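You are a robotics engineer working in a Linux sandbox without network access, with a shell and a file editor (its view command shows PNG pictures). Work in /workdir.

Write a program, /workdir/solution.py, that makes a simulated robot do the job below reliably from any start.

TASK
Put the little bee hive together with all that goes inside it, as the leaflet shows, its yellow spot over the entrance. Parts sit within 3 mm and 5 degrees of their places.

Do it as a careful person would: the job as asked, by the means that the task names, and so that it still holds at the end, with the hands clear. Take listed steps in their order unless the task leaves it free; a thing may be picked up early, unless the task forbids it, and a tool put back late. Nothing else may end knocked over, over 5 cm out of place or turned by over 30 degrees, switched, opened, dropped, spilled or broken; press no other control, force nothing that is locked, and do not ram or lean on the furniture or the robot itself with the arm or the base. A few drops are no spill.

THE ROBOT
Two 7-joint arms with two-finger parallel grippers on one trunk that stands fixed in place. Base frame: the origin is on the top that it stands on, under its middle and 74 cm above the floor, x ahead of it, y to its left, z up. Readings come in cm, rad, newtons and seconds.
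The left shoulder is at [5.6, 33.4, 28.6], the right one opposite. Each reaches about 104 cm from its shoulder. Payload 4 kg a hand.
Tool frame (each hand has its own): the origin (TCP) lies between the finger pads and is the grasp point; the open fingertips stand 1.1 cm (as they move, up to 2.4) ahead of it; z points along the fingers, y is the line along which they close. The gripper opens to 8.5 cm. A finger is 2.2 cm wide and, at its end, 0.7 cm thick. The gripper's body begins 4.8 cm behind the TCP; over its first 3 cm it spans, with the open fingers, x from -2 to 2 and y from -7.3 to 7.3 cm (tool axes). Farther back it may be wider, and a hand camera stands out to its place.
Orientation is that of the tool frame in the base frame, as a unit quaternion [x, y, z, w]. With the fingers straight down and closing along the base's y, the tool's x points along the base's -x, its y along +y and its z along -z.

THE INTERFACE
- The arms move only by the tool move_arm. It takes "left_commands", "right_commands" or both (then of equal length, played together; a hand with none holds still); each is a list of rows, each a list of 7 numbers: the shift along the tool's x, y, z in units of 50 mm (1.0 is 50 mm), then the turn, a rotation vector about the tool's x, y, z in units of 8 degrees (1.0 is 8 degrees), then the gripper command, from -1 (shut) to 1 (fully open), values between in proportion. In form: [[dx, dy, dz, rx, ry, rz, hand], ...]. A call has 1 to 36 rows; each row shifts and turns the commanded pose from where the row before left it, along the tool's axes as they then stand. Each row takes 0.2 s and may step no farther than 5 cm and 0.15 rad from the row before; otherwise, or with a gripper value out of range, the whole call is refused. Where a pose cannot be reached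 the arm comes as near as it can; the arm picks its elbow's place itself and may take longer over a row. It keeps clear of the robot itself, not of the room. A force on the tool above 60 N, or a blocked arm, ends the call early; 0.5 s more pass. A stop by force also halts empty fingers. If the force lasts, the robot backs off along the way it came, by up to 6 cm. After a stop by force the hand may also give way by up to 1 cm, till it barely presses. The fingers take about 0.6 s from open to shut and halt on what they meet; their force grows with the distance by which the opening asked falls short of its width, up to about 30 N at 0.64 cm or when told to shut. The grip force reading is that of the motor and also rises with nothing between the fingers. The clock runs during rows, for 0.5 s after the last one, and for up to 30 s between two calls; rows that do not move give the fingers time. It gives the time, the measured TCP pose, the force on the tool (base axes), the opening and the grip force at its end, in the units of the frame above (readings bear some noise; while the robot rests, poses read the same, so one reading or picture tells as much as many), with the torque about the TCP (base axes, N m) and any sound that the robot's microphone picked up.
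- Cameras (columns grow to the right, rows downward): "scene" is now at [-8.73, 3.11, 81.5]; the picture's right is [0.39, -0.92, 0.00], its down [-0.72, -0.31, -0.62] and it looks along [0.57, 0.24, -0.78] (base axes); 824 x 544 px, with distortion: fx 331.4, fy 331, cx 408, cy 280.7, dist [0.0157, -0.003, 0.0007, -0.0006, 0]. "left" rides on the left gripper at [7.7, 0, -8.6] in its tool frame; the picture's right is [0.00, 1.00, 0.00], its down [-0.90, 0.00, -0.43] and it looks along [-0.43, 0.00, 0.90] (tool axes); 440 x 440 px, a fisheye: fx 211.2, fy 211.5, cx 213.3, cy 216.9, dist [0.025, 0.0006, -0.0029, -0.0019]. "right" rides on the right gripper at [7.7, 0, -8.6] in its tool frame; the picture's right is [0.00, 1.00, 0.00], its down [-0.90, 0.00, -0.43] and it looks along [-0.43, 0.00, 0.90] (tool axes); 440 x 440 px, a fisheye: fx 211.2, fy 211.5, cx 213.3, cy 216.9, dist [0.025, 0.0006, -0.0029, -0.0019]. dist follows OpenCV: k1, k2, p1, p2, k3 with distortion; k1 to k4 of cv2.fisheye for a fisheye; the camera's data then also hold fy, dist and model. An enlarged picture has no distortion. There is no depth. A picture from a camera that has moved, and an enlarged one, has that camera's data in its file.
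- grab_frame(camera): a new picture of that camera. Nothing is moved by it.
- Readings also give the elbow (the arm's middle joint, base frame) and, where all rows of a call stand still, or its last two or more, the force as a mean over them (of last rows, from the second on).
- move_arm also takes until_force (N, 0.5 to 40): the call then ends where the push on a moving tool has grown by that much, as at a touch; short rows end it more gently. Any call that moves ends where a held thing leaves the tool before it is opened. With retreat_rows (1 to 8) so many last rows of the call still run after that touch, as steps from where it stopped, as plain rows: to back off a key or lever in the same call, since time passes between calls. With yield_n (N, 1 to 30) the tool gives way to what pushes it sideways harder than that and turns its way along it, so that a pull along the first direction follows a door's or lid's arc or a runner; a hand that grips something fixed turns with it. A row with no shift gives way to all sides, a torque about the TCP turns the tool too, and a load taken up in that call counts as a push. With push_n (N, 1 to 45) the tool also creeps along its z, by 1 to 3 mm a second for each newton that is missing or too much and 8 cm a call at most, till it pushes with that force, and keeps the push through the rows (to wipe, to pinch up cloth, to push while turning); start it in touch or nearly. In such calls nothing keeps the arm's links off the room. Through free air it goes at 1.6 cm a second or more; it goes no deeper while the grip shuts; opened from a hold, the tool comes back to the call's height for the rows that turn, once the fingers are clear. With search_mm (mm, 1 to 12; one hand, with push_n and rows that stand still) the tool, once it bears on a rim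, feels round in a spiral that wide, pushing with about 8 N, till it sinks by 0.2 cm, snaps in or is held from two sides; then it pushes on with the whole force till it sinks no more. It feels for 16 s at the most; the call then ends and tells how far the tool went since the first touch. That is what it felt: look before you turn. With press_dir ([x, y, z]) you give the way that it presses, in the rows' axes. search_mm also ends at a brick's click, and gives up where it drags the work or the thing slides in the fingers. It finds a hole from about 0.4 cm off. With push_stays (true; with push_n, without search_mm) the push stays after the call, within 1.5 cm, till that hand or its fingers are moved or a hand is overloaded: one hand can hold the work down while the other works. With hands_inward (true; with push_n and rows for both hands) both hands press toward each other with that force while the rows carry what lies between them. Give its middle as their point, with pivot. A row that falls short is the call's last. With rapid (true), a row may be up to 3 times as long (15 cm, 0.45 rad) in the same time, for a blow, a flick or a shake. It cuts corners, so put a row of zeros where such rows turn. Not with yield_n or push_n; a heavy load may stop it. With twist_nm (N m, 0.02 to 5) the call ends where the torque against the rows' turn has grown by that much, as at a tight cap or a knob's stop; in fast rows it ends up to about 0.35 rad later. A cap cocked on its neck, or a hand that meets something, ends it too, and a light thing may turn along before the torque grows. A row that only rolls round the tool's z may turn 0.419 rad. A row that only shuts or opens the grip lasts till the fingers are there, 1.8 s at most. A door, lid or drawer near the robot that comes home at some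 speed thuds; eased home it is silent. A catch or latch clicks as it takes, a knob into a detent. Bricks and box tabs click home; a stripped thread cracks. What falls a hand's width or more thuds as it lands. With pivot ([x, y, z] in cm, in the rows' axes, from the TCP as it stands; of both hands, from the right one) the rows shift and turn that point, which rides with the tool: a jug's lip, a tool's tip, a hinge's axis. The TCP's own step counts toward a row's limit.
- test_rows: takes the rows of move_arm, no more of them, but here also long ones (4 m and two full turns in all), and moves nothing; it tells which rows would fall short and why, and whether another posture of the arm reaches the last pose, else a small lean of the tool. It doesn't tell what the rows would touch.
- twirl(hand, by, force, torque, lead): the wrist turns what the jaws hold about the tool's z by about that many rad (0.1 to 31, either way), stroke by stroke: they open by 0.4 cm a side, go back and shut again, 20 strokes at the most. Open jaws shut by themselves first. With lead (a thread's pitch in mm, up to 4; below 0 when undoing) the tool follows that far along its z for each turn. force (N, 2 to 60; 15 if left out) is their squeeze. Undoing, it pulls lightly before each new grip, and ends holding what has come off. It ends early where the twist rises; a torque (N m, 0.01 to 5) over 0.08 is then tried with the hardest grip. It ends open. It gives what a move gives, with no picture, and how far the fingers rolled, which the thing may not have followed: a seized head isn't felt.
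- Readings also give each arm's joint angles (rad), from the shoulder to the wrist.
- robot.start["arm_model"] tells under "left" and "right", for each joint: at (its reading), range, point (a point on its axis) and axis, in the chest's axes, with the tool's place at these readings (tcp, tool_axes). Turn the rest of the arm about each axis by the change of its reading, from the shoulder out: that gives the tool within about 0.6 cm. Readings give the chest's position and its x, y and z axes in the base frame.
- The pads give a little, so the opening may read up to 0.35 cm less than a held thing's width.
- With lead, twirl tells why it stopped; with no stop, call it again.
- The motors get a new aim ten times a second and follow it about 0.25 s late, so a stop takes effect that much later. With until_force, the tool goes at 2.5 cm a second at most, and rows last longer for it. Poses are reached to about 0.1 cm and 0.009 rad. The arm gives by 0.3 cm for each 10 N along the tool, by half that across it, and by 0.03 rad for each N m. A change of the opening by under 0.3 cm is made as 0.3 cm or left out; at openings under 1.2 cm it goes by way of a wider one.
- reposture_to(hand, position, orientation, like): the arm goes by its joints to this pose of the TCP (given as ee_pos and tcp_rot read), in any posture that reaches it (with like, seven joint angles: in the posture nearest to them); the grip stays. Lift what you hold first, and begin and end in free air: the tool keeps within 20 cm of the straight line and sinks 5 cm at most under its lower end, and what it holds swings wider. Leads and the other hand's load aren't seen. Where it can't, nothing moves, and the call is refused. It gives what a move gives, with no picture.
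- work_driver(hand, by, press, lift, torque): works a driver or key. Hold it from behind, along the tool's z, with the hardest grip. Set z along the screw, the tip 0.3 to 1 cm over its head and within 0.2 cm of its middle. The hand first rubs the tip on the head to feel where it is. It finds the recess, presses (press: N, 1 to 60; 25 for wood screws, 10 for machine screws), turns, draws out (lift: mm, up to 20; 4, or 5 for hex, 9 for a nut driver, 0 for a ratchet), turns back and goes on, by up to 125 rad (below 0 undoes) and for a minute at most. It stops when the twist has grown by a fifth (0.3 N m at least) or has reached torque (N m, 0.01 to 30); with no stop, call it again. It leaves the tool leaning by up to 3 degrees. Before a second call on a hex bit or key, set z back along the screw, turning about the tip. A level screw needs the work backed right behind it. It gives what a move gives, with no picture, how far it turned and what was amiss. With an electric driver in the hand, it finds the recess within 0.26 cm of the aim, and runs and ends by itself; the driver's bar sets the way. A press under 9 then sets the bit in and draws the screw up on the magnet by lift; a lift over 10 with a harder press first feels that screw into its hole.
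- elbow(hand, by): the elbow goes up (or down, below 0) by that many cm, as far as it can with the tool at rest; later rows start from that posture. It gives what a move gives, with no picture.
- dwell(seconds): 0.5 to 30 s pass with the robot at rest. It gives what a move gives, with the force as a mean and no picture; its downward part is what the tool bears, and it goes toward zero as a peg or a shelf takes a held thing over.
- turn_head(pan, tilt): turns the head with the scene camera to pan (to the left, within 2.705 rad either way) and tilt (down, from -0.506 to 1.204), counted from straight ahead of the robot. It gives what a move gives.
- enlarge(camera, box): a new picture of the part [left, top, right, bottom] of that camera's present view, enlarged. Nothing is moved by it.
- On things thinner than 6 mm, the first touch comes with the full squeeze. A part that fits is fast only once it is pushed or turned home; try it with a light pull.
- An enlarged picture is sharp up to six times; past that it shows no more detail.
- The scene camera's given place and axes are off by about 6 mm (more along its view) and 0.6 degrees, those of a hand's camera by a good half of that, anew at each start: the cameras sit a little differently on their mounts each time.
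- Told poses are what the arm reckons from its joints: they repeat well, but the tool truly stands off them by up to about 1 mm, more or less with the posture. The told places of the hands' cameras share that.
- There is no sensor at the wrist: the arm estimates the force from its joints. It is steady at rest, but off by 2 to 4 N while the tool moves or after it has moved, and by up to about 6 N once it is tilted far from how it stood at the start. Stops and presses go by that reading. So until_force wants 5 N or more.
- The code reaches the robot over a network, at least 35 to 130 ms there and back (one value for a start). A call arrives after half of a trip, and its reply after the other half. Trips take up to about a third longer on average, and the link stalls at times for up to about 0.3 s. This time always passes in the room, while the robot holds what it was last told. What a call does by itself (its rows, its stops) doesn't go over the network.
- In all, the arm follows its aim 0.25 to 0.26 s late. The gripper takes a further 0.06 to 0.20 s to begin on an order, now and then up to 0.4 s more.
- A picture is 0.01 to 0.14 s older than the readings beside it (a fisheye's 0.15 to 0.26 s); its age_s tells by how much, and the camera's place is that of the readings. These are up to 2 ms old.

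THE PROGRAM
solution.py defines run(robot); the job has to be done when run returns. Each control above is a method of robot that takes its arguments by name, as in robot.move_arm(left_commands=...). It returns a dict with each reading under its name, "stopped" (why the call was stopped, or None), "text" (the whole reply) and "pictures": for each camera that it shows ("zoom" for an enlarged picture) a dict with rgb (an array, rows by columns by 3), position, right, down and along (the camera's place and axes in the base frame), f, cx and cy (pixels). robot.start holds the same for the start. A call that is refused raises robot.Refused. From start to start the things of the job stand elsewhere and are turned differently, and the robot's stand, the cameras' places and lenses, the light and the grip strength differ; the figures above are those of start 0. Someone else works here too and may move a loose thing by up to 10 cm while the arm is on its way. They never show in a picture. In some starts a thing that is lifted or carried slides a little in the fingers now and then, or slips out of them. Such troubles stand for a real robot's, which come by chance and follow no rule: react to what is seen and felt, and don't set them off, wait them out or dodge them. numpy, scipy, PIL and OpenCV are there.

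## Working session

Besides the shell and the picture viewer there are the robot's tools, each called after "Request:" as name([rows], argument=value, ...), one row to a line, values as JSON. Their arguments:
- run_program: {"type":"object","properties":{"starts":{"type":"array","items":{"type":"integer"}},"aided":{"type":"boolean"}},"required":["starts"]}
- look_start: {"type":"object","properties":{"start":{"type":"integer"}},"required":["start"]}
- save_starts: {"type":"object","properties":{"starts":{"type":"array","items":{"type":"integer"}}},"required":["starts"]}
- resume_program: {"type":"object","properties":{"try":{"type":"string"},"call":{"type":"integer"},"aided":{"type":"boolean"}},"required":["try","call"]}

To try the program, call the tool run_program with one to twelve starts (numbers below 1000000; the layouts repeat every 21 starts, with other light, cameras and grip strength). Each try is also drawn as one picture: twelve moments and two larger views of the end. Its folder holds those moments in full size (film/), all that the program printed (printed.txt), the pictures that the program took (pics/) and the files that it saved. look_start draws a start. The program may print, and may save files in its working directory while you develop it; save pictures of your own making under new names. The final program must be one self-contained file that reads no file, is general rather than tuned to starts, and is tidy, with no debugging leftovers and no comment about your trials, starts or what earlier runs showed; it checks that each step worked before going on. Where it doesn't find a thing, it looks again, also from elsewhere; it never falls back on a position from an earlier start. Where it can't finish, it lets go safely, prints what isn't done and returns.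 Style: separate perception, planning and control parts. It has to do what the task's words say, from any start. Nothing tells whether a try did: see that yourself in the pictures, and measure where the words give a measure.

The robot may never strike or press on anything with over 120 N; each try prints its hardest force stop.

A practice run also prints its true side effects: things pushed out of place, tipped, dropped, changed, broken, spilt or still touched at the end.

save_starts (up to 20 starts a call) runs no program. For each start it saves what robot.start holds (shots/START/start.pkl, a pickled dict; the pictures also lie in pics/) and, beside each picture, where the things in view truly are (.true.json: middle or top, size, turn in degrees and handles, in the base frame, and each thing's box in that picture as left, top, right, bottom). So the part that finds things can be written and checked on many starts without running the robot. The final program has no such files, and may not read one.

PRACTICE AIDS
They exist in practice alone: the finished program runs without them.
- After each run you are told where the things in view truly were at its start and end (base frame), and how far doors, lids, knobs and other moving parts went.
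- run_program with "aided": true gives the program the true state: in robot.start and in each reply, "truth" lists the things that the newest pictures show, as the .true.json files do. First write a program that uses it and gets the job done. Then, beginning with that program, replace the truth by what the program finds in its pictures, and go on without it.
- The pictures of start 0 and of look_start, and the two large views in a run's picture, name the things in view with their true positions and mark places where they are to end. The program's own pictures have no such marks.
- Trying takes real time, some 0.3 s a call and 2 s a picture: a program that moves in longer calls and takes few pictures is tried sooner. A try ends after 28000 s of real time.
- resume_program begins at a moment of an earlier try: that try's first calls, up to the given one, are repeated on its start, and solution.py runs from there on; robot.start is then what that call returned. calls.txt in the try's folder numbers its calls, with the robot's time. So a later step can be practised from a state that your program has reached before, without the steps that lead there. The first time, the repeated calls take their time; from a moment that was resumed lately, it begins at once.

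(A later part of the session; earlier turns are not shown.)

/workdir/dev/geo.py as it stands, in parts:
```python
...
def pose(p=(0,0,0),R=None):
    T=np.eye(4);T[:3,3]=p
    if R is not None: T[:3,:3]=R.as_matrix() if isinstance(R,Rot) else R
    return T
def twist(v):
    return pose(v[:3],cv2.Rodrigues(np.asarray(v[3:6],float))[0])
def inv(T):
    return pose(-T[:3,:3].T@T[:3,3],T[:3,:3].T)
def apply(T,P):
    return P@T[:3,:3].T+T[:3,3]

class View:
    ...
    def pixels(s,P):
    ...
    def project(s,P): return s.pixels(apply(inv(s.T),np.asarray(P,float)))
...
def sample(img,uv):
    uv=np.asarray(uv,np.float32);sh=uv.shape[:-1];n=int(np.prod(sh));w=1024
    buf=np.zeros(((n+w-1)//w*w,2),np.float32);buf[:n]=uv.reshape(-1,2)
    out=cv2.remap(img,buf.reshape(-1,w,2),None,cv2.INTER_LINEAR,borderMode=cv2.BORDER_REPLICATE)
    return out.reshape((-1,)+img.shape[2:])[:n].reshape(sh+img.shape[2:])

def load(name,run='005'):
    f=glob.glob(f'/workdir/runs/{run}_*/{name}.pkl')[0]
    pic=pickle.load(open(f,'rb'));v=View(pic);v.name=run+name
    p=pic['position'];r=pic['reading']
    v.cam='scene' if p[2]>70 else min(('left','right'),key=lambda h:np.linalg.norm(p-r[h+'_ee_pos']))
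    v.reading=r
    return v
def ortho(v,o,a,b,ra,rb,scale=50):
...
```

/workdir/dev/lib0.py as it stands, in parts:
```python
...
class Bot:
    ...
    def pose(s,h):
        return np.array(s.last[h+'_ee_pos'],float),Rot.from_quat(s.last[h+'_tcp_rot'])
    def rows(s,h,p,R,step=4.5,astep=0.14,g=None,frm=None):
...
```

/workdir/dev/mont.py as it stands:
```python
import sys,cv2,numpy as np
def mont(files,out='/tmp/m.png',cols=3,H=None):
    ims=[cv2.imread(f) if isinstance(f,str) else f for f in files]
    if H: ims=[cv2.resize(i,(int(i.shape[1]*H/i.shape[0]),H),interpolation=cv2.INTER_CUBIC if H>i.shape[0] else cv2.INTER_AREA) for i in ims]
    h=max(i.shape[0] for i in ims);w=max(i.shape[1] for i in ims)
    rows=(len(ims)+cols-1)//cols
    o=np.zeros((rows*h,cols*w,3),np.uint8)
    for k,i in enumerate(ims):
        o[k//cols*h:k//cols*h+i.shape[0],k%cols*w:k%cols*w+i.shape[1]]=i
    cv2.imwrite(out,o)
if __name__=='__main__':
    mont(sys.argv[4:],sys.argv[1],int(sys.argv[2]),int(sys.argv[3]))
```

View /tmp/m.png

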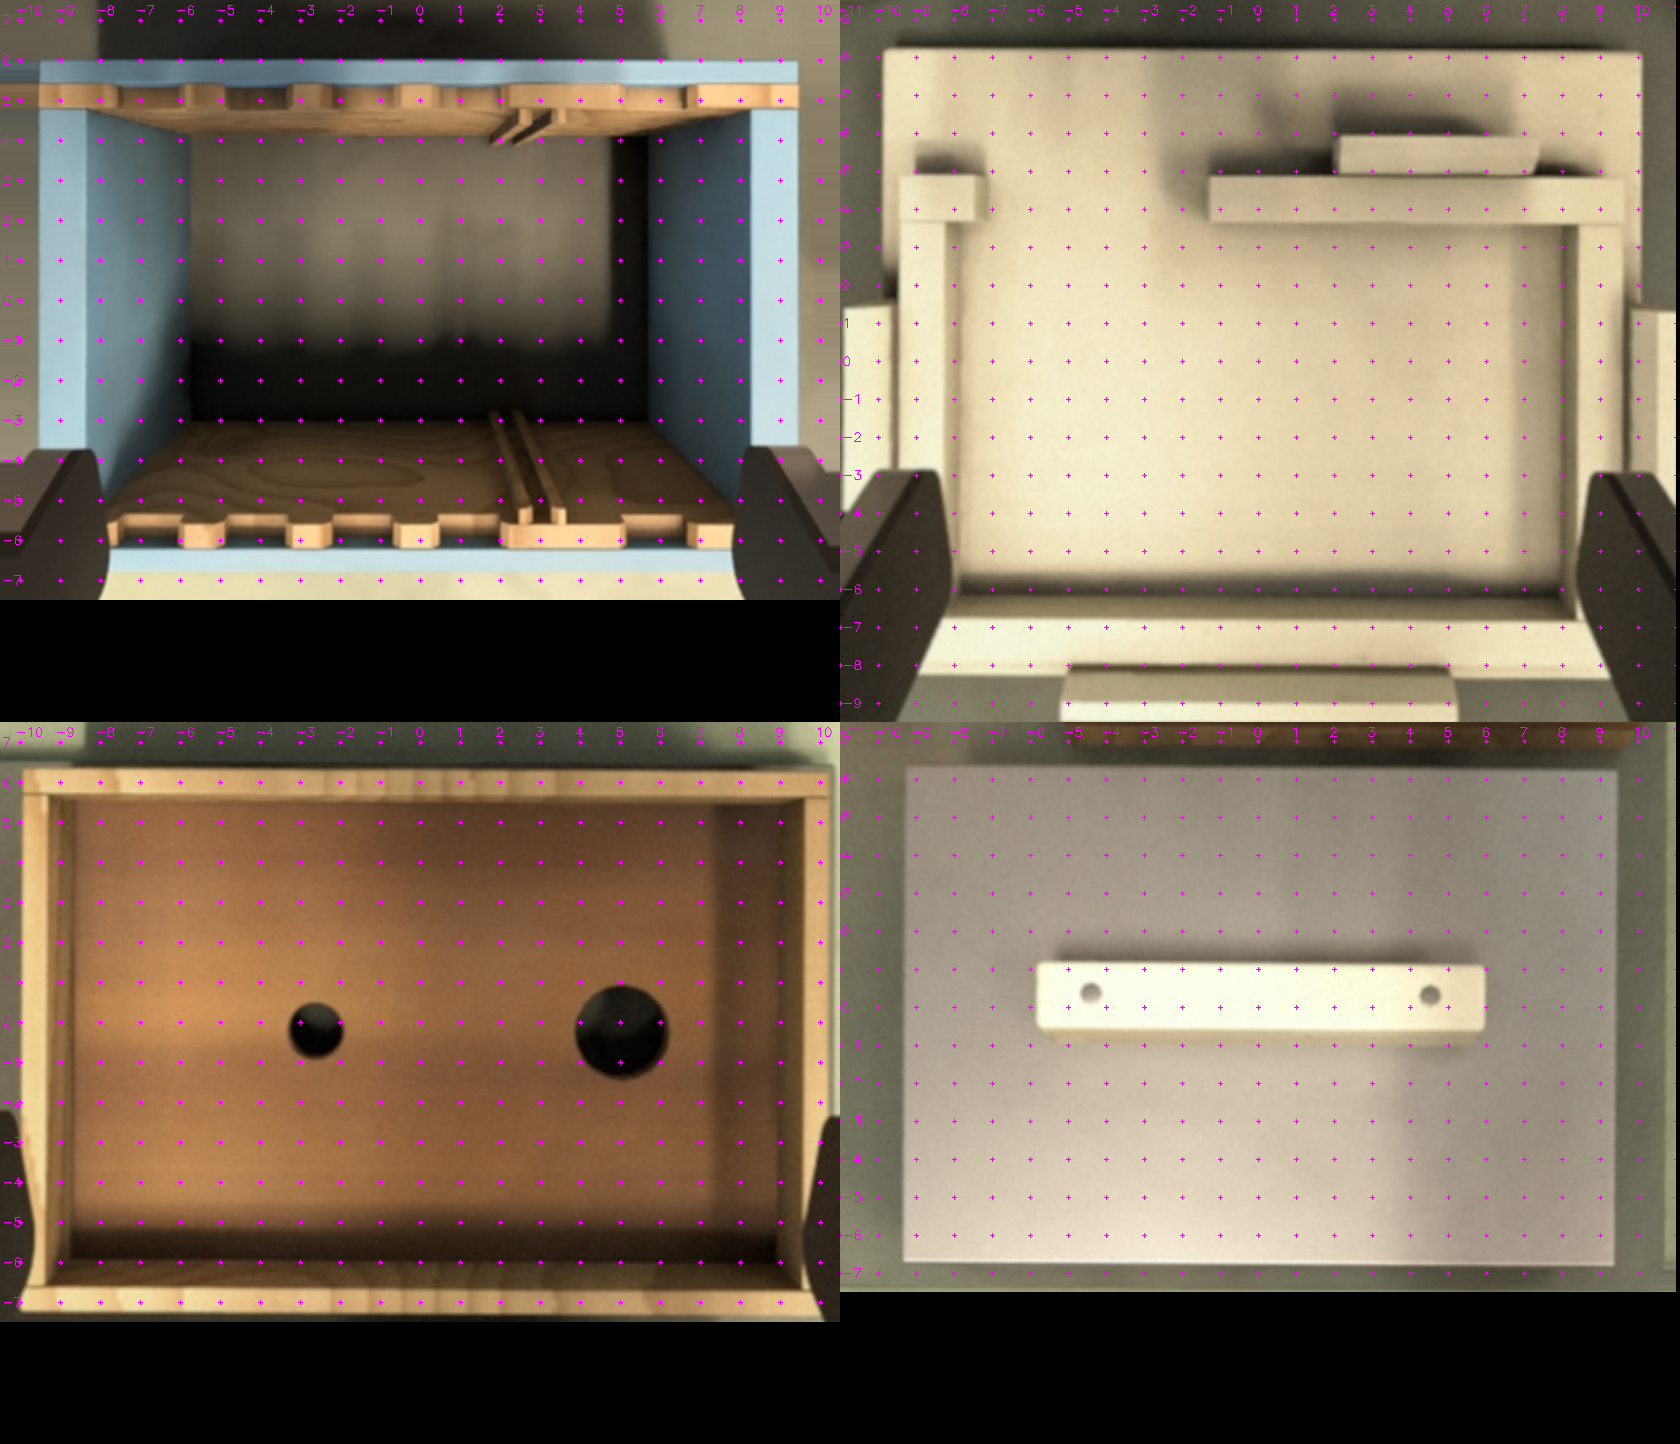

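```bash
cd /workdir/dev; cat >> geo.py <<'EOF'

def box(x,y,z,mat):
    return np.array([[a,b,c] for a in x for b in y for c in z],float),mat
def pm(h,c=0): return (c-h,c+h)
def drum(r0,r1,z,mat,at=(0,0),n=24):
    a=np.arange(n)*2*np.pi/n
    return np.array([[at[0]+r*np.cos(t),at[1]+r*np.sin(t),h] for r,h in zip((r0,r1),z) for t in a]),mat
def rounded(hx,hy,h,r,mat):
    dirs=[d/np.linalg.norm(d) for d in np.array([[1,0,0],[0,1,0],[0,0,1],[1,1,0],[1,0,1],[0,1,1]],float)]
    half=np.array([hx,hy,h/2])
    return np.array([(half-r+r*d)*(a,b,c)+(0,0,h/2) for a in(-1,1) for b in(-1,1) for c in(-1,1) for d in dirs]),mat

class Shape:
    def __init__(s,solids,step=0.3):
        s.verts=np.concatenate([v for v,_ in solids]);s.mats=[m for _,m in solids]
        planes=[];E=[];off=0
        for k,(v,m) in enumerate(solids):
            h=ConvexHull(v);eq=h.equations
            planes.append(eq[np.unique(eq.round(4)+0.0,axis=0,return_index=True)[1]])
            for f,(tri,nb) in enumerate(zip(h.simplices,h.neighbors)):
                for c,g in enumerate(nb):
                    if g>f and eq[f,:3]@eq[g,:3]<0.9995:
                        i,j=np.delete(tri,c);n=max(1,int(round(np.linalg.norm(v[i]-v[j])/step)))
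                        for t in (np.arange(n)+.5)/n: E.append([off+i,off+j,t,k,*eq[f,:3],*eq[g,:3]])
            off+=len(v)
        s.planes=planes
        s.groups=[]
        for n in sorted({len(p) for p in planes}):
            idx=[k for k,p in enumerate(planes) if len(p)==n]
            s.groups.append((np.array(idx),np.array([planes[k] for k in idx],np.float32)))
        E=np.array(E);s.i,s.j,s.t,s.k=E[:,0].astype(int),E[:,1].astype(int),E[:,2],E[:,3].astype(int)
        A,B=E[:,4:7],E[:,7:10];P=s.points(s.verts);e=0.03
        q1,q2,q3=s.inside(P+e*(A-B)),s.inside(P+e*(B-A)),s.inside(P+e*(A+B))
        mats=np.array(s.mats+[''])
        sharp=(A*B).sum(1)<0.8
        flush=((q1>=0)&(q1!=s.k)&(q2<0)&(q3<0)&(mats[q1]==mats[s.k]))|((q2>=0)&(q2!=s.k)&(q1<0)&(q3<0)&(mats[q2]==mats[s.k]))
        keep=~(flush&sharp)&~((q1>=0)&(q2>=0)&(q3>=0))
        s.i,s.j,s.t,s.k,s.A,s.B,s.sharp=s.i[keep],s.j[keep],s.t[keep],s.k[keep],A[keep],B[keep],sharp[keep]
        s.P=s.points(s.verts);D=s.verts[s.j]-s.verts[s.i];s.D=D/np.linalg.norm(D,axis=1)[:,None]
        s.centre=(s.verts.min(0)+s.verts.max(0))/2;s.radius=np.linalg.norm(s.verts-s.centre,axis=1).max()
    def points(s,V): return V[s.i]*(1-s.t[:,None])+V[s.j]*s.t[:,None]
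    def inside(s,P):
        out=np.full(len(P),-1)
        for k,pl in enumerate(s.planes): out[(P@pl[:,:3].T+pl[:,3]).max(1)<0]=k
        return out
    def cast(s,o,d,shrink=0.0):
        """distance along unit rays d from o to the shape"""
        t=np.full(len(d),np.inf,np.float32);c=s.centre-o
        near=np.flatnonzero((c@c-(d@c)**2<s.radius**2))
        if len(near)==0: return t
        dd=d[near].astype(np.float32)
        for idx,pl in s.groups:
            num=-(pl[...,:3]@o.astype(np.float32)+pl[...,3]+shrink).T[:,:,None]
            den=pl[...,:3].transpose(1,0,2)@dd.T
            den[np.abs(den)<1e-7]=1e-7
            r=num/den
            t0=np.where(den<0,r,0).max(0);t1=np.where(den>0,r,np.inf).min(0)
            t[near]=np.minimum(t[near],np.where(t0<t1,t0,np.inf).min(0))
        return t

def visible(view,shape,T,others):
    o=view.T[:3,3];ol=apply(inv(T),o);ray=shape.P-ol
    a,b=(ray*shape.A).sum(1)<0,(ray*shape.B).sum(1)<0
    idx=np.flatnonzero(np.where(shape.sharp,a|b,a!=b))
    P=apply(T,shape.P[idx]);uv=view.project(P);H,W=view.rgb.shape[:2]
    ok=(uv[:,0]>4)&(uv[:,1]>4)&(uv[:,0]<W-5)&(uv[:,1]<H-5)
    if view.model=='fisheye': ok&=np.linalg.norm(uv-view.c,axis=1)<225
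    idx,P=idx[ok],P[ok]
    for sh,S in [(shape,T)]+others:
        if not len(idx): break
        I=inv(S);ol=apply(I,o);d=apply(I,P)-ol;L=np.linalg.norm(d,axis=1)
        ok=sh.cast(ol,d/L[:,None],0.002)>L-0.06
        idx,P=idx[ok],P[ok]
    return idx

def profiles(view,P,D,reach):
    uv=view.project(P);t=view.project(P+0.02*D)-uv;t/=np.linalg.norm(t,axis=1)[:,None]+1e-9
    n=np.c_[-t[:,1],t[:,0]];d=np.arange(-reach-1,reach+1.01,0.5)
    if not hasattr(view,'soft'): view.soft=cv2.GaussianBlur(np.log(view.rgb.astype(np.float32)+25),(0,0),0.7)
    c=sum(sample(view.soft,uv[:,None]+n[:,None]*d[:,None]+t[:,None]*k) for k in(-2,0,2))/3
    g=np.linalg.norm(c[:,2:]-c[:,:-2],axis=2);d=d[1:-1]
    l,m,r=g[:,:-2],g[:,1:-1],g[:,2:]
    peak=(m>l)&(m>=r)&(m>0.02)
    pos=d[1:-1]+0.25*(l-r)/np.minimum(l-2*m+r,-1e-6)
    w=np.where(peak,m/(m+0.08),0)**2
    top=np.argsort(-w,axis=1)[:,:6]
    return uv,n,np.take_along_axis(np.where(peak,pos,0),top,1),np.take_along_axis(w,top,1)

def assign(cur,pos,w,sig):
    p=w*np.exp(-0.5*((pos-cur[:,None])/sig)**2);s=p.sum(1)
    return (p*pos).sum(1)/(s+1e-12)-cur,s/(s+0.1)

FINGER=None
def gripper(width):
    h=width/2;S=[]
    for sg in(-1,1):
        S.append(box(pm(1.25),(sg*(h-0.1),sg*(h+0.9)),(-3.2,2.5-1.25*(width/8.5)**2),'hand'))
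        S.append((np.array([[x,sg*y,z] for x in pm(2.0) for y,z in[(h,-1.6),(h+3.2,-1.6),(7.4,-7),(0,-7),(max(h-2.2,0),-4.2)]]),'hand'))
    S.append(box(pm(2.2),pm(4.4),(-14,-4.8),'hand'))
    return Shape(S,5)
def draw(view,things,scale=1,others=[]):
    im=cv2.resize(view.rgb[...,::-1],None,fx=scale,fy=scale,interpolation=cv2.INTER_CUBIC)
    for k,(sh,T) in enumerate(things):
        idx=visible(view,sh,T,[t for j,t in enumerate(things) if j!=k]+others)
        for u in (view.project(apply(T,sh.P[idx]))+.5)*scale-.5: cv2.circle(im,tuple((u*16).round().astype(int)),14,(255,0,255),-1,cv2.LINE_AA,4)
    return im
EOF
cat > pmodel.py <<'EOF'
from geo import *
DIM=dict(
 body=dict(skin=5.8,inner=5.2,end=8.3,n0=-6.75,pitch=2.7,nw=0.775,nd=1.0,g=3.05,gw=0.26,rail=0.3,rx=4.8,f=5.85,fw=0.775,railz=9.7),
 floor=dict(x0=-8.1,x1=8.5,hy=10.3,z1=1.0,z2=2.2,cx=-1.35,e0=-7.4,e1=-1.3,wall=1.2,cb=0.05,ct=0.75,cz=3.4,cth=0.4,sl=2.9,bl=5.0,f0=2.1,f1=7.0),
 crown=dict(z0=1.2,z1=1.7,wall=0.6,y1=-2.6,r1=0.7,y2=5.0,r2=1.2),
 roof=dict(hx=7.2,hy=10.3,z0=4.6,z1=5.2,gx=0.9,gy=5.9,inset=0.05),
 feeder=dict(hx=5.0,wall=0.2,lw=0.7,l0=6.0,l1=7.0),
 frame=dict(z0=8.6,sx=4.9,sw=0.5,sy=0.5,bz=0.5,by=0.5),
 excl=dict(z0=10.1,sw=1.0,bz=1.0),
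 block=dict(nw=1.0,nz=0.7),
 fondant=dict(r=0.4),
 cork=dict(r0=1.1,r1=1.2,z=0.8,r2=1.6),
 plug=dict(r=1.1,z=2.4,rs=0.6),
 board=dict(rx=3.0,rw=0.5,sl=0.85,se=0.3,rz=2.0,y0=-41.5,y1=-17.0,hr=1.2,hz=3.5,px=8.5),
)
def body(d):
    S=[box(pm(d['inner']),(s*d['end'],s*9.5),(0,10),'blue') for s in(-1,1)]
    cuts=[-9.5]+[d['n0']+k*d['pitch']+s*d['nw'] for k in range(4) for s in(-1,1)]+[d['f']-d['fw'],d['f']+d['fw'],9.5]
    for s in(-1,1):
        x=(s*d['inner'],s*d['skin'])
        S.append(box((s*d['skin'],s*6.4),pm(9.5),(0,10),'blue'))
        S.append(box(x,pm(9.5),(0,10-d['nd']),'wood'))
        S+=[box(x,cuts[k:k+2],(10-d['nd'],10),'wood') for k in range(0,len(cuts),2)]
        S+=[box((s*d['rx'],s*d['inner']),(d['g']+q*d['gw'],d['g']+q*(d['gw']+d['rail'])),(0,d['railz']),'wood') for q in(-1,1)]
    return S
def floor(d):
    cx=d['cx'];z=(d['z1'],d['z2']);w=d['wall']
    S=[box((d['x0'],d['x1']),pm(d['hy']),(0,d['z1']),'cream'),box((cx-6.4,cx-6.4+w),pm(9.5),z,'cream'),
       box((cx+6.4-w,cx+6.4),(-9.5,d['e0']),z,'cream'),box((cx+6.4-w,cx+6.4),(d['e1'],9.5),z,'cream')]
    S+=[box(pm(6.4-w,cx),(s*(9.5-w),s*9.5),z,'cream') for s in(-1,1)]
    sec=[(d['cb'],d['z2']),(d['ct'],d['cz']),(d['ct']+d['cth'],d['cz']-d['cth']*.5),(d['cb']+d['cth'],d['z2']-d['cth']*.5)]
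    for s in(-1,1): S.append((np.array([[x,s*(9.5+o),h] for x in pm(d['sl'],cx) for o,h in sec]),'cream'))
    S.append((np.array([[cx-6.4-o,y,h] for y in pm(d['bl']) for o,h in sec]),'cream'))
    S.append((np.array([[cx+6.4+o,y,h] for y in (d['f0'],d['f1']) for o,h in sec]),'cream'))
    return S
def crown(d):
    w=d['wall'];S=[box(pm(6.4),pm(9.5),(d['z0'],d['z1']),'ply')]
    for z in((0,d['z0']),(d['z1'],3.7)):
        for s in(-1,1): S+=[box((s*(6.4-w),s*6.4),pm(9.5),z,'wood'),box(pm(6.4-w),(s*(9.5-w),s*9.5),z,'wood')]
    S+=[drum(d['r'+k],d['r'+k],(d['z1']-.1,d['z1']+.01),'hole',(0,d['y'+k])) for k in'12']
    return S
def roof(d):
    return [box(pm(d['hx']-d['inset']),pm(d['hy']-d['inset']),(0,d['z0']),'cream'),box(pm(d['hx']),pm(d['hy']),(d['z0'],d['z1']),'tin'),box(pm(d['gx']),pm(d['gy']),(d['z1'],7.2),'cream')]
def feeder(d):
    h,w=d['hx'],d['wall'];S=[box(pm(h),pm(2.1),(0,w),'orange')]
    for s in(-1,1): S+=[box(pm(h),(s*(2.1-w),s*2.1),(w,7.5),'orange'),box((s*(h-w),s*h),pm(2.1-w),(w,7.5),'orange'),box((s*h,s*5.7),pm(d['lw']),(d['l0'],d['l1']),'orange')]
    return S
def frame(d):
    i=d['sx']-d['sw']
    return [box(pm(5.7),pm(.7),(d['z0'],10.1),'wood'),box(pm(i),pm(d['by']),(0,d['bz']),'wood'),box(pm(i),pm(.1),(d['bz'],d['z0']),'wax')]+[box((s*i,s*d['sx']),pm(d['sy']),(0,d['z0']),'wood') for s in(-1,1)]
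def excl(d):
    i=5.1-d['sw']
    return [box(pm(5.1),pm(.2),(d['z0'],12.1),'green'),box(pm(i),pm(.2),(0,d['bz']),'green')]+[box((s*i,s*5.1),pm(.2),(0,d['z0']),'green') for s in(-1,1)]
def block(d):
    return [box(pm(.6),pm(3),(d['nz'],1.4),'red')]+[box(pm(.6),(s*d['nw'],s*3),(0,d['nz']),'red') for s in(-1,1)]
def fondant(d): return [rounded(4.45,1.6,6.8,d['r'],'white')]
def cork(d): return [drum(d['r0'],d['r1'],(0,d['z']),'cork'),drum(d['r2'],d['r2'],(d['z'],2.1),'cork')]
def plug(d): return [drum(d['rs'],d['rs'],(0,d['z']),'yellow'),drum(d['r'],d['r'],(d['z'],3.8),'yellow')]
def board(d):
    S=[box(pm(16),pm(43),(0,.9),'board'),drum(d['hr'],d['hr'],(.9,d['hz']),'wood',(11.5,4))]
    cuts=[d['y0']]+[y+s*d['sl'] for y in(-39,-34,-29,-24) for s in(-1,1)]+[-19-d['se'],-19+d['se'],d['y1']]
    for s in(-1,1): S+=[box(pm(d['rw'],d['px']+s*d['rx']),cuts[k:k+2],(.9,.9+d['rz']),'wood') for k in range(0,len(cuts),2)]
    return S
PLACE=[('board',(63,13,0)),('body',(54.5,-14,.9)),('floor',(58.25,13,.9)),('crown',(72,45,.9)),('roof',(55,42,.9)),('feeder',(72,29,.9)),('excl',(71.5,-6,.9)),('block',(74.5,8.5,.9)),('fondant',(73,.5,.9)),('cork',(74.5,22.2,.9)),('plug',(74.5,17,1.1))]+[('frame',(71.5,y,.9)) for y in(-26,-21,-16,-11)]
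EOF
cat > fit1.py <<'EOF'
from pmodel import *
import pmodel,sys,copy,time
from mont import mont
np.set_printoptions(precision=3,suppress=True,linewidth=160)
def all_views():
    V=[]
    for run in('004','005'):
        for f in sorted(glob.glob(f'/workdir/runs/{run}_*/*.pkl')):
            n=os.path.basename(f)[:-4]
            if n[:2] in('lf','lg'): continue
            v=load(n,run)
            if v.f[0]<150: continue
            v.grp=run+n.split('_')[0]
            V.append(v)
    return V
G=gripper(8.5)
def hands(v):
    return [(G,pose(v.reading[h+'_ee_pos'],Rot.from_quat(v.reading[h+'_tcp_rot']))) for h in('left','right')]
def state():
    if os.path.exists('state.pkl'): return pickle.load(open('state.pkl','rb'))
    return dict(dim=copy.deepcopy(DIM),cam={c:np.zeros(6) for c in('left','right','scene')},grp={})
def setT(v,st): v.T=v.told@twist(st['cam'][v.cam]+st['grp'].get(v.grp,np.zeros(6)))
def build(st,step=.3):
    sh={k:Shape(getattr(pmodel,k)(st['dim'][k]),step) for k in st['dim']}
    return sh,[(sh[k],pose(p)) for k,p in PLACE]
def fit(V,st,reach_cm,free,sigs,usegrp=True,only=None):
    sh,things=build(st)
    keys=[(k,p) for k in free for p in st['dim'][k]]
    dV={}
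    for k,p in keys:
        d=dict(st['dim'][k]);d[p]+=1e-3
        dV[k,p]=(sh[k].points(np.concatenate([v for v,_ in getattr(pmodel,k)(d)]))-sh[k].P)/1e-3
    cams=list(st['cam']);grps=sorted({v.grp for v in V})
    N=len(keys)+6*len(cams)+6*len(grps);obs=[]
    for v in V:
        setT(v,st)
        for j,(k,p) in enumerate(PLACE):
            if only and k not in only: continue
            s,T=things[j]
            idx=visible(v,s,T,things[:j]+things[j+1:]+hands(v))
            if len(idx)<5: continue
            P=apply(T,s.P[idx]);scale=v.f[0]/np.linalg.norm(P-v.T[:3,3],axis=1).mean()
            uv,n,pos,w=profiles(v,P,s.D[idx],int(max(3,reach_cm*scale)))
            Pc=apply(inv(v.T),P);Jc=np.stack([((v.pixels(Pc+1e-3*e)-uv)*n).sum(1)/1e-3 for e in np.eye(3)],1)
            Jcam=-np.c_[Jc,np.cross(Pc,Jc)];Jw=Jc@v.T[:3,:3].T
            cols=[i for i,(kk,pp) in enumerate(keys) if kk==k]
            J=np.c_[np.array([(dV[keys[i]][idx]*Jw).sum(1) for i in cols]).reshape(len(cols),len(idx)).T,Jcam,Jcam]
            cols+=list(len(keys)+6*cams.index(v.cam)+np.arange(6))+list(len(keys)+6*len(cams)+6*grps.index(v.grp)+np.arange(6))
            obs.append((np.array(cols),J,pos,w,scale))
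    x=np.zeros(N)
    pr=np.r_[np.full(len(keys),1/.3**2),np.tile([1/.4**2]*3+[1/.01**2]*3,len(cams)),np.tile([1/.01**2]*3+[1/.0003**2]*3,len(grps))*(1 if usegrp else 1e4)]
    x0=np.r_[np.zeros(len(keys)),np.concatenate([st['cam'][c] for c in cams]),np.concatenate([st['grp'].get(g,np.zeros(6)) for g in grps])]
    for sg in sigs:
        for it in range(5):
            H=np.diag(pr);b=-pr*(x+x0);tot=0;cnt=0
            for cols,J,pos,w,scale in obs:
                sig=max(.8,sg*scale)
                r,ww=assign(J@x[cols],pos,w,sig);tot+=ww.sum();cnt+=len(ww);ww=ww/sig**2*.2
                H[np.ix_(cols,cols)]+=J.T@(J*ww[:,None]);b[cols]+=J.T@(ww*r)
            x+=np.linalg.solve(H,b)
    print('inl',tot/cnt,cnt)
    for i,(k,p) in enumerate(keys): st['dim'][k][p]+=x[i]
    for i,c in enumerate(cams): st['cam'][c]=st['cam'][c]+x[len(keys)+6*i:][:6]
    for i,g in enumerate(grps): st['grp'][g]=st['grp'].get(g,np.zeros(6))+x[len(keys)+6*len(cams)+6*i:][:6]
    pickle.dump(st,open('state.pkl','wb'))
def report(st):
    print(st['cam'])
    for k,d in st['dim'].items(): print(k,{p:round(float(x),3) for p,x in d.items()})
def show(st,names,cols=4,scale=1,out='/tmp/m.png'):
    sh,things=build(st,.25);ims=[]
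    for n in names:
        v=load(n[3:],n[:3]);v.grp=n.split('_')[0];setT(v,st);ims.append(draw(v,things,scale,hands(v)))
    mont(ims,out,cols)
if __name__=='__main__':
    V=all_views();st=state();t=time.time()
    fit(V,st,.8,[],[.4,.25,.15],False);print(st['cam'],time.time()-t)
    fit(V,st,.4,[],[.2,.1,.05],False);print(st['cam'])
    show(st,['005'+n for n in'b_blk b_pc b_feed g_floor e2_feed n_body l_crown l_roof m_ex p_floor s_fr26 o_body'.split()])
EOF
rm -f state.pkl; python3 fit1.py
```

```text
inl 0.7239153144948403 198747
{'left': array([ 0.068, -0.213, -0.256, -0.   ,  0.002,  0.005]), 'right': array([-0.128, -0.235,  0.002,  0.003,  0.001,  0.   ]), 'scene': array([-0.322,  0.496,  0.087,  0.009,  0.   , -0.001])} 4.368457794189453
inl 0.6164319198369275 202136
{'left': array([ 0.05 , -0.225, -0.289,  0.   ,  0.002,  0.005]), 'right': array([-0.076, -0.252, -0.046,  0.003, -0.002, -0.   ]), 'scene': array([-0.278,  0.044,  0.132,  0.006, -0.   , -0.004])}
```

View /tmp/m.png

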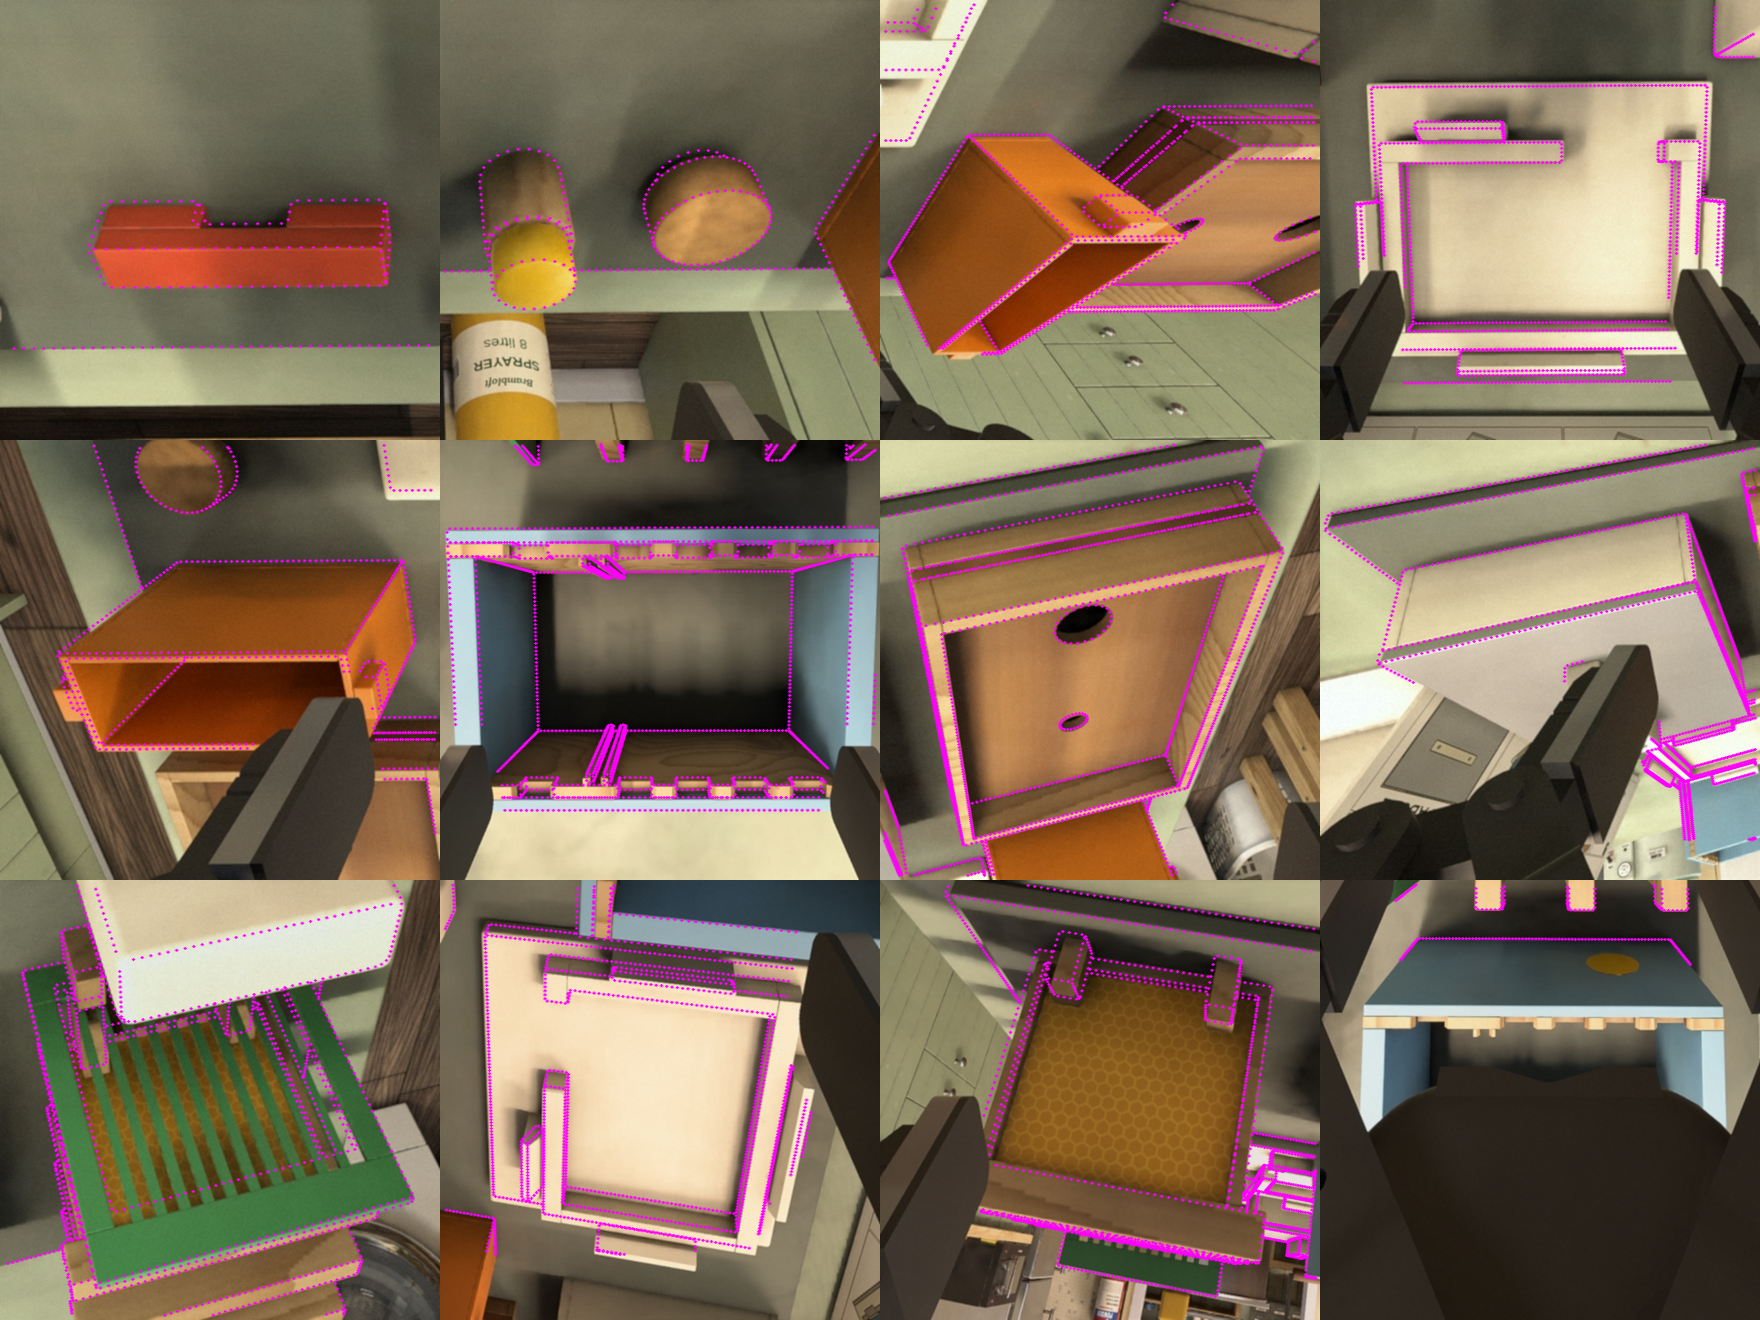

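```bash
cd /workdir/dev; cat > fit2.py <<'EOF'
from fit1 import *
V=all_views();st=state()
st['dim']['feeder'].update(l0=6.7,l1=7.5)
st['dim']['floor'].update(x1=8.75,hy=10.5,z1=1.1,z2=2.4)
free=list(st['dim'])
fit(V,st,.6,free,[.25,.15,.1],False)
fit(V,st,.4,free,[.15,.1,.05],True)
fit(V,st,.25,free,[.08,.05,.03],True)
fit(V,st,.2,free,[.05,.03,.02],True)
report(st)
for g,x in st['grp'].items(): print(g,x[:3],np.degrees(x[3:]))
show(st,['005'+n for n in'g_f1 g_f2 g_f3 t_floor e2_floor n_b1 n_b3 q_b1 q_b2 p_b1 m_ex i_feed'.split()])
EOF
python3 fit2.py
```

```text
inl 0.7296639636654889 201832
inl 0.7198083245562273 205273
inl 0.7036309873272988 206061
inl 0.6993836424181313 206151
{'left': array([ 0.024, -0.21 , -0.347,  0.001,  0.003,  0.005]), 'right': array([-0.093, -0.199, -0.062,  0.004, -0.001, -0.002]), 'scene': array([-0.359,  0.156,  0.151,  0.007,  0.   , -0.004])}
body {'skin': 5.808, 'inner': 5.193, 'end': 8.31, 'n0': -6.786, 'pitch': 2.688, 'nw': 0.784, 'nd': 0.689, 'g': 3.098, 'gw': 0.225, 'rail': 0.021, 'rx': 4.823, 'f': 5.968, 'fw': 0.803, 'railz': 9.888}
floor {'x0': -7.726, 'x1': 8.728, 'hy': 10.589, 'z1': 1.158, 'z2': 2.581, 'cx': -1.264, 'e0': -7.561, 'e1': -1.375, 'wall': 1.182, 'cb': -0.004, 'ct': 1.017, 'cz': 3.515, 'cth': 0.001, 'sl': 3.031, 'bl': 5.047, 'f0': 2.009, 'f1': 7.046}
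crown {'z0': 1.204, 'z1': 1.725, 'wall': 0.597, 'y1': -2.747, 'r1': 0.677, 'y2': 4.998, 'r2': 1.167}
roof {'hx': 7.183, 'hy': 10.268, 'z0': 4.575, 'z1': 5.165, 'gx': 0.859, 'gy': 5.908, 'inset': -0.003}
feeder {'hx': 4.99, 'wall': 0.3, 'lw': 0.691, 'l0': 7.497, 'l1': 7.503}
frame {'z0': 8.587, 'sx': 4.761, 'sw': 0.522, 'sy': 0.686, 'bz': 0.528, 'by': 0.668}
excl {'z0': 10.562, 'sw': 0.875, 'bz': 1.596}
block {'nw': 0.906, 'nz': 0.768}
fondant {'r': 0.316}
cork {'r0': 0.905, 'r1': 1.21, 'z': 0.691, 'r2': 1.6}
plug {'r': 1.085, 'z': 2.519, 'rs': 0.6}
board {'rx': 3.001, 'rw': 0.504, 'sl': 0.791, 'se': 0.262, 'rz': 2.406, 'y0': -41.0, 'y1': -17.004, 'hr': 1.107, 'hz': 3.671, 'px': 8.516}
004bo [ 0.003 -0.035 -0.065] [ 0.036  0.04  -0.01 ]
004bp [-0.005 -0.04  -0.041] [0.025 0.003 0.064]
004bq [ 0.007 -0.022 -0.069] [ 0.042 -0.024 -0.006]
004cr [-0.001  0.003  0.046] [-0.004  0.012  0.003]
004fe [ 0.008  0.034 -0.026] [-0.013  0.009 -0.006]
004fl [-0.02   0.     0.029] [-0.017 -0.047 -0.01 ]
004ro [0.055 0.006 0.034] [-0.038  0.05   0.062]
004sc [-0.  0.  0.] [ 0.  0. -0.]
004sd [ 0.035 -0.01  -0.018] [0.016 0.051 0.011]
004se [ 0.097  0.017 -0.016] [-0.019  0.057  0.057]
004sm [0.004 0.021 0.007] [-0.007  0.015  0.016]
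005a [-0.012 -0.031 -0.016] [ 0.013 -0.018  0.012]
005b [-0.026 -0.034  0.007] [ 0.014 -0.009 -0.004]
005c [-0.03  -0.026 -0.036] [ 0.038 -0.025 -0.017]
005d [-0.039 -0.009  0.006] [ 0.02  -0.068 -0.072]
005e [ 0.03  -0.018 -0.036] [-0.007  0.058 -0.036]
005e2 [ 0.027 -0.001 -0.045] [-0.003  0.03   0.022]
005f [ 0.004  0.033 -0.017] [-0.01   0.014 -0.037]
005g [-0.014 -0.006  0.002] [ 0.013 -0.016 -0.017]
005h [0.006 0.018 0.017] [-0.019 -0.015  0.031]
005i [0.036 0.024 0.   ] [-0.03   0.062  0.071]
005j [ 0.005 -0.015  0.009] [ 0.03   0.017 -0.009]
005k [ 0.005  0.001 -0.004] [-0.012 -0.     0.033]
005l [-0.014  0.009  0.005] [ 0.01  -0.037 -0.02 ]
005m [-0.022 -0.012  0.018] [ 0.023 -0.031 -0.02 ]
005n [ 0.028 -0.047  0.051] [0.015 0.059 0.051]
005o [-0.019 -0.034  0.03 ] [ 0.042 -0.014 -0.021]
005p [-0.062  0.044  0.063] [-0.012 -0.053 -0.057]
005q [0.021 0.1   0.081] [-0.042 -0.012  0.036]
005r [-0.054 -0.025 -0.001] [ 0.003 -0.025 -0.025]
005s [-0.069 -0.002 -0.035] [-0.034 -0.058 -0.02 ]
005t [0.018 0.055 0.018] [-0.072 -0.024 -0.081]
```

View /tmp/m.png

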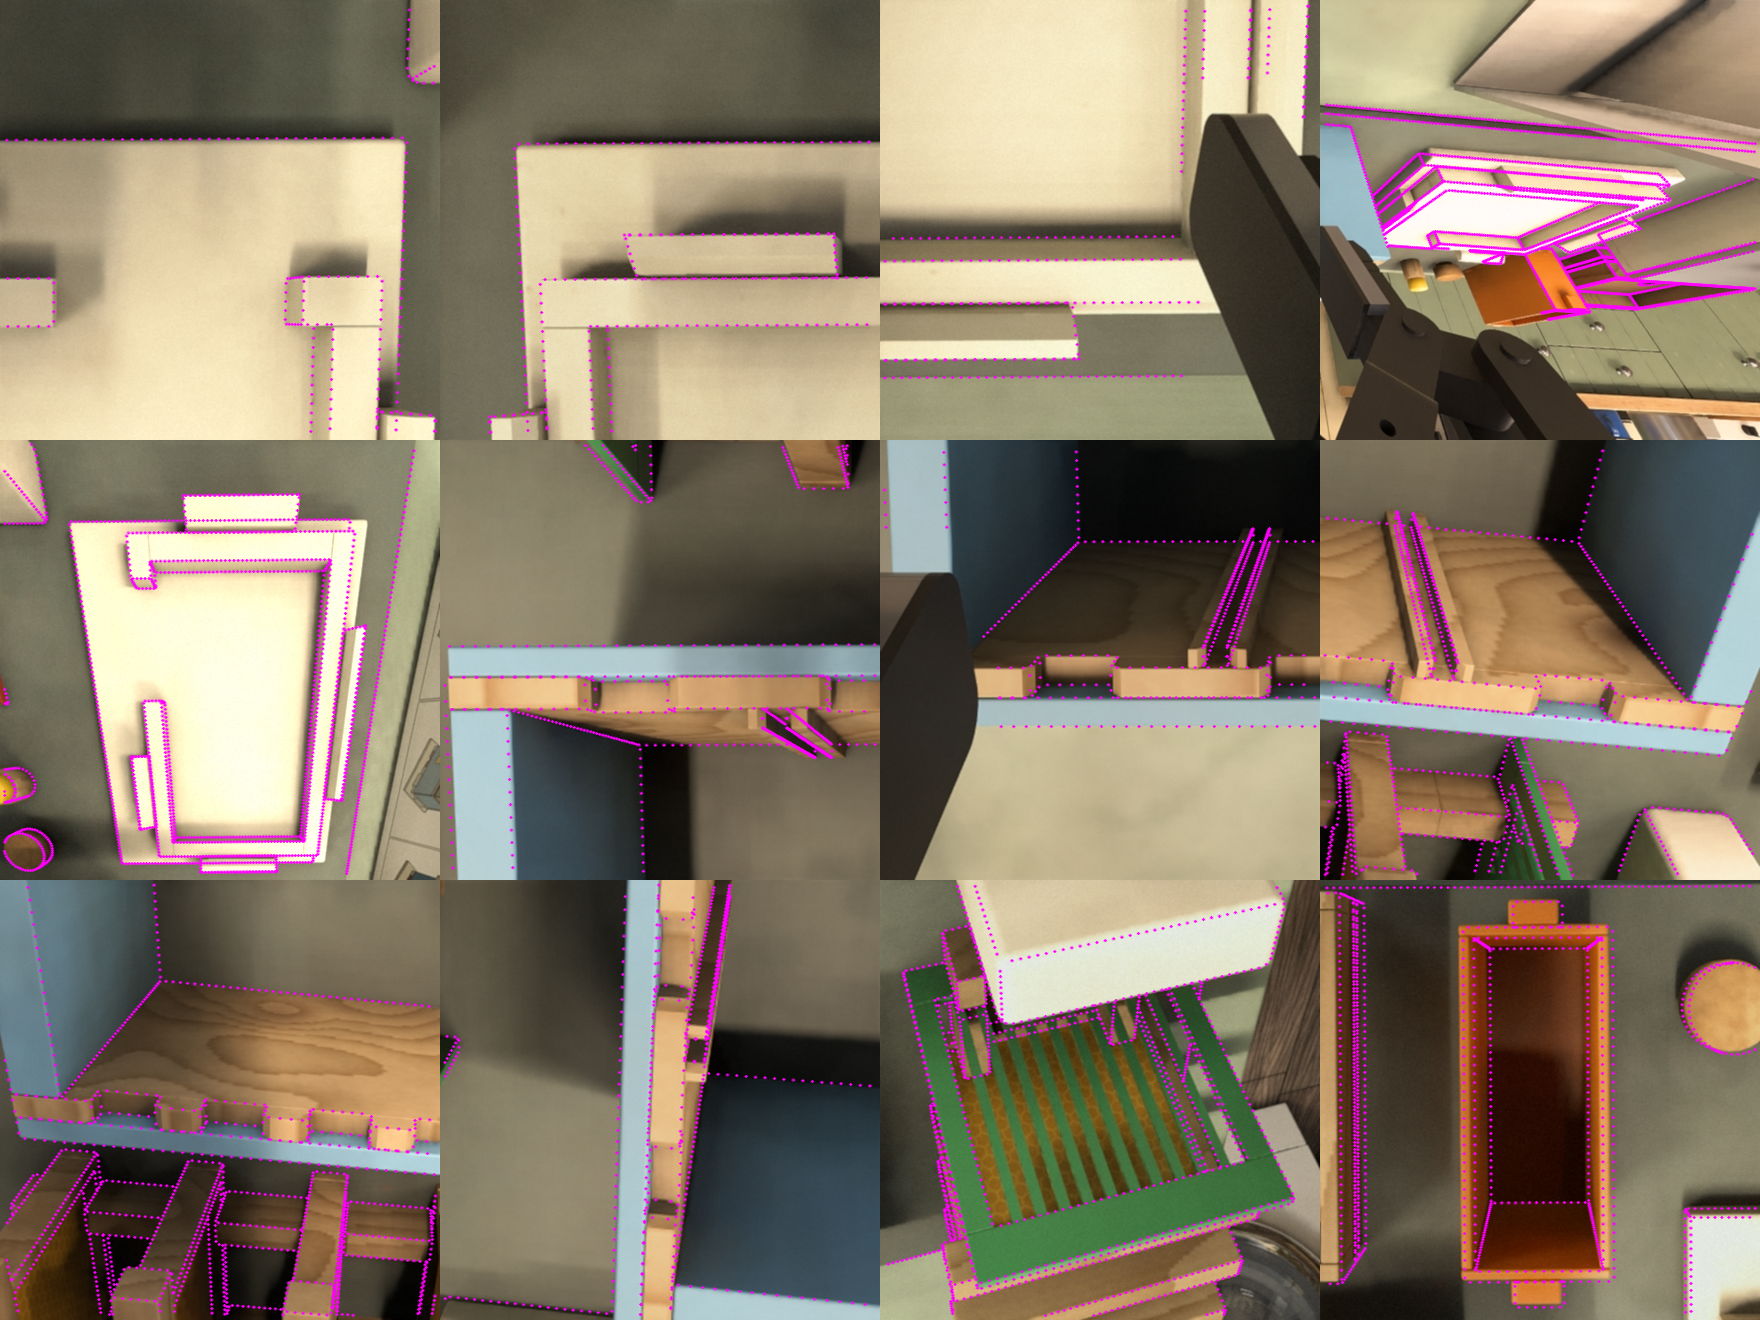

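```bash
cd /workdir/dev; cat > o2.py <<'EOF'
from fit1 import *
st=state()
def L(n):
    v=load(n[3:],n[:3]);v.grp=n.split('_')[0];setT(v,st);return v
ims=[ortho(L('004bp_d'),[54.5-5.2,-14,.9],[0,1,0],[0,0,1],(1,8),(7,11),115),
ortho(L('005n_b3'),[54.5,-14,10.9],[0,1,0],[1,0,0],(1,8),(-7.5,-3.5),115),
ortho(L('005q_b2'),[54.5+5.2,-14,.9],[0,1,0],[0,0,1],(-9,-2),(7,11),115),
ortho(L('005n_b1'),[54.5,-14,10.9],[0,1,0],[1,0,0],(1,8),(3,7),115),
ortho(L('005t_floor'),[58.25,13-5,.9],[1,0,0],[0,0,1],(-11,-4),(0,4),115),
ortho(L('005b_feed'),[72-5,29,.9],[0,1,0],[0,0,1],(-3.5,3.5),(4.5,8.5),115),
]
mont(ims,cols=2)
EOF
python3 o2.py
```

```text
(no output)
```

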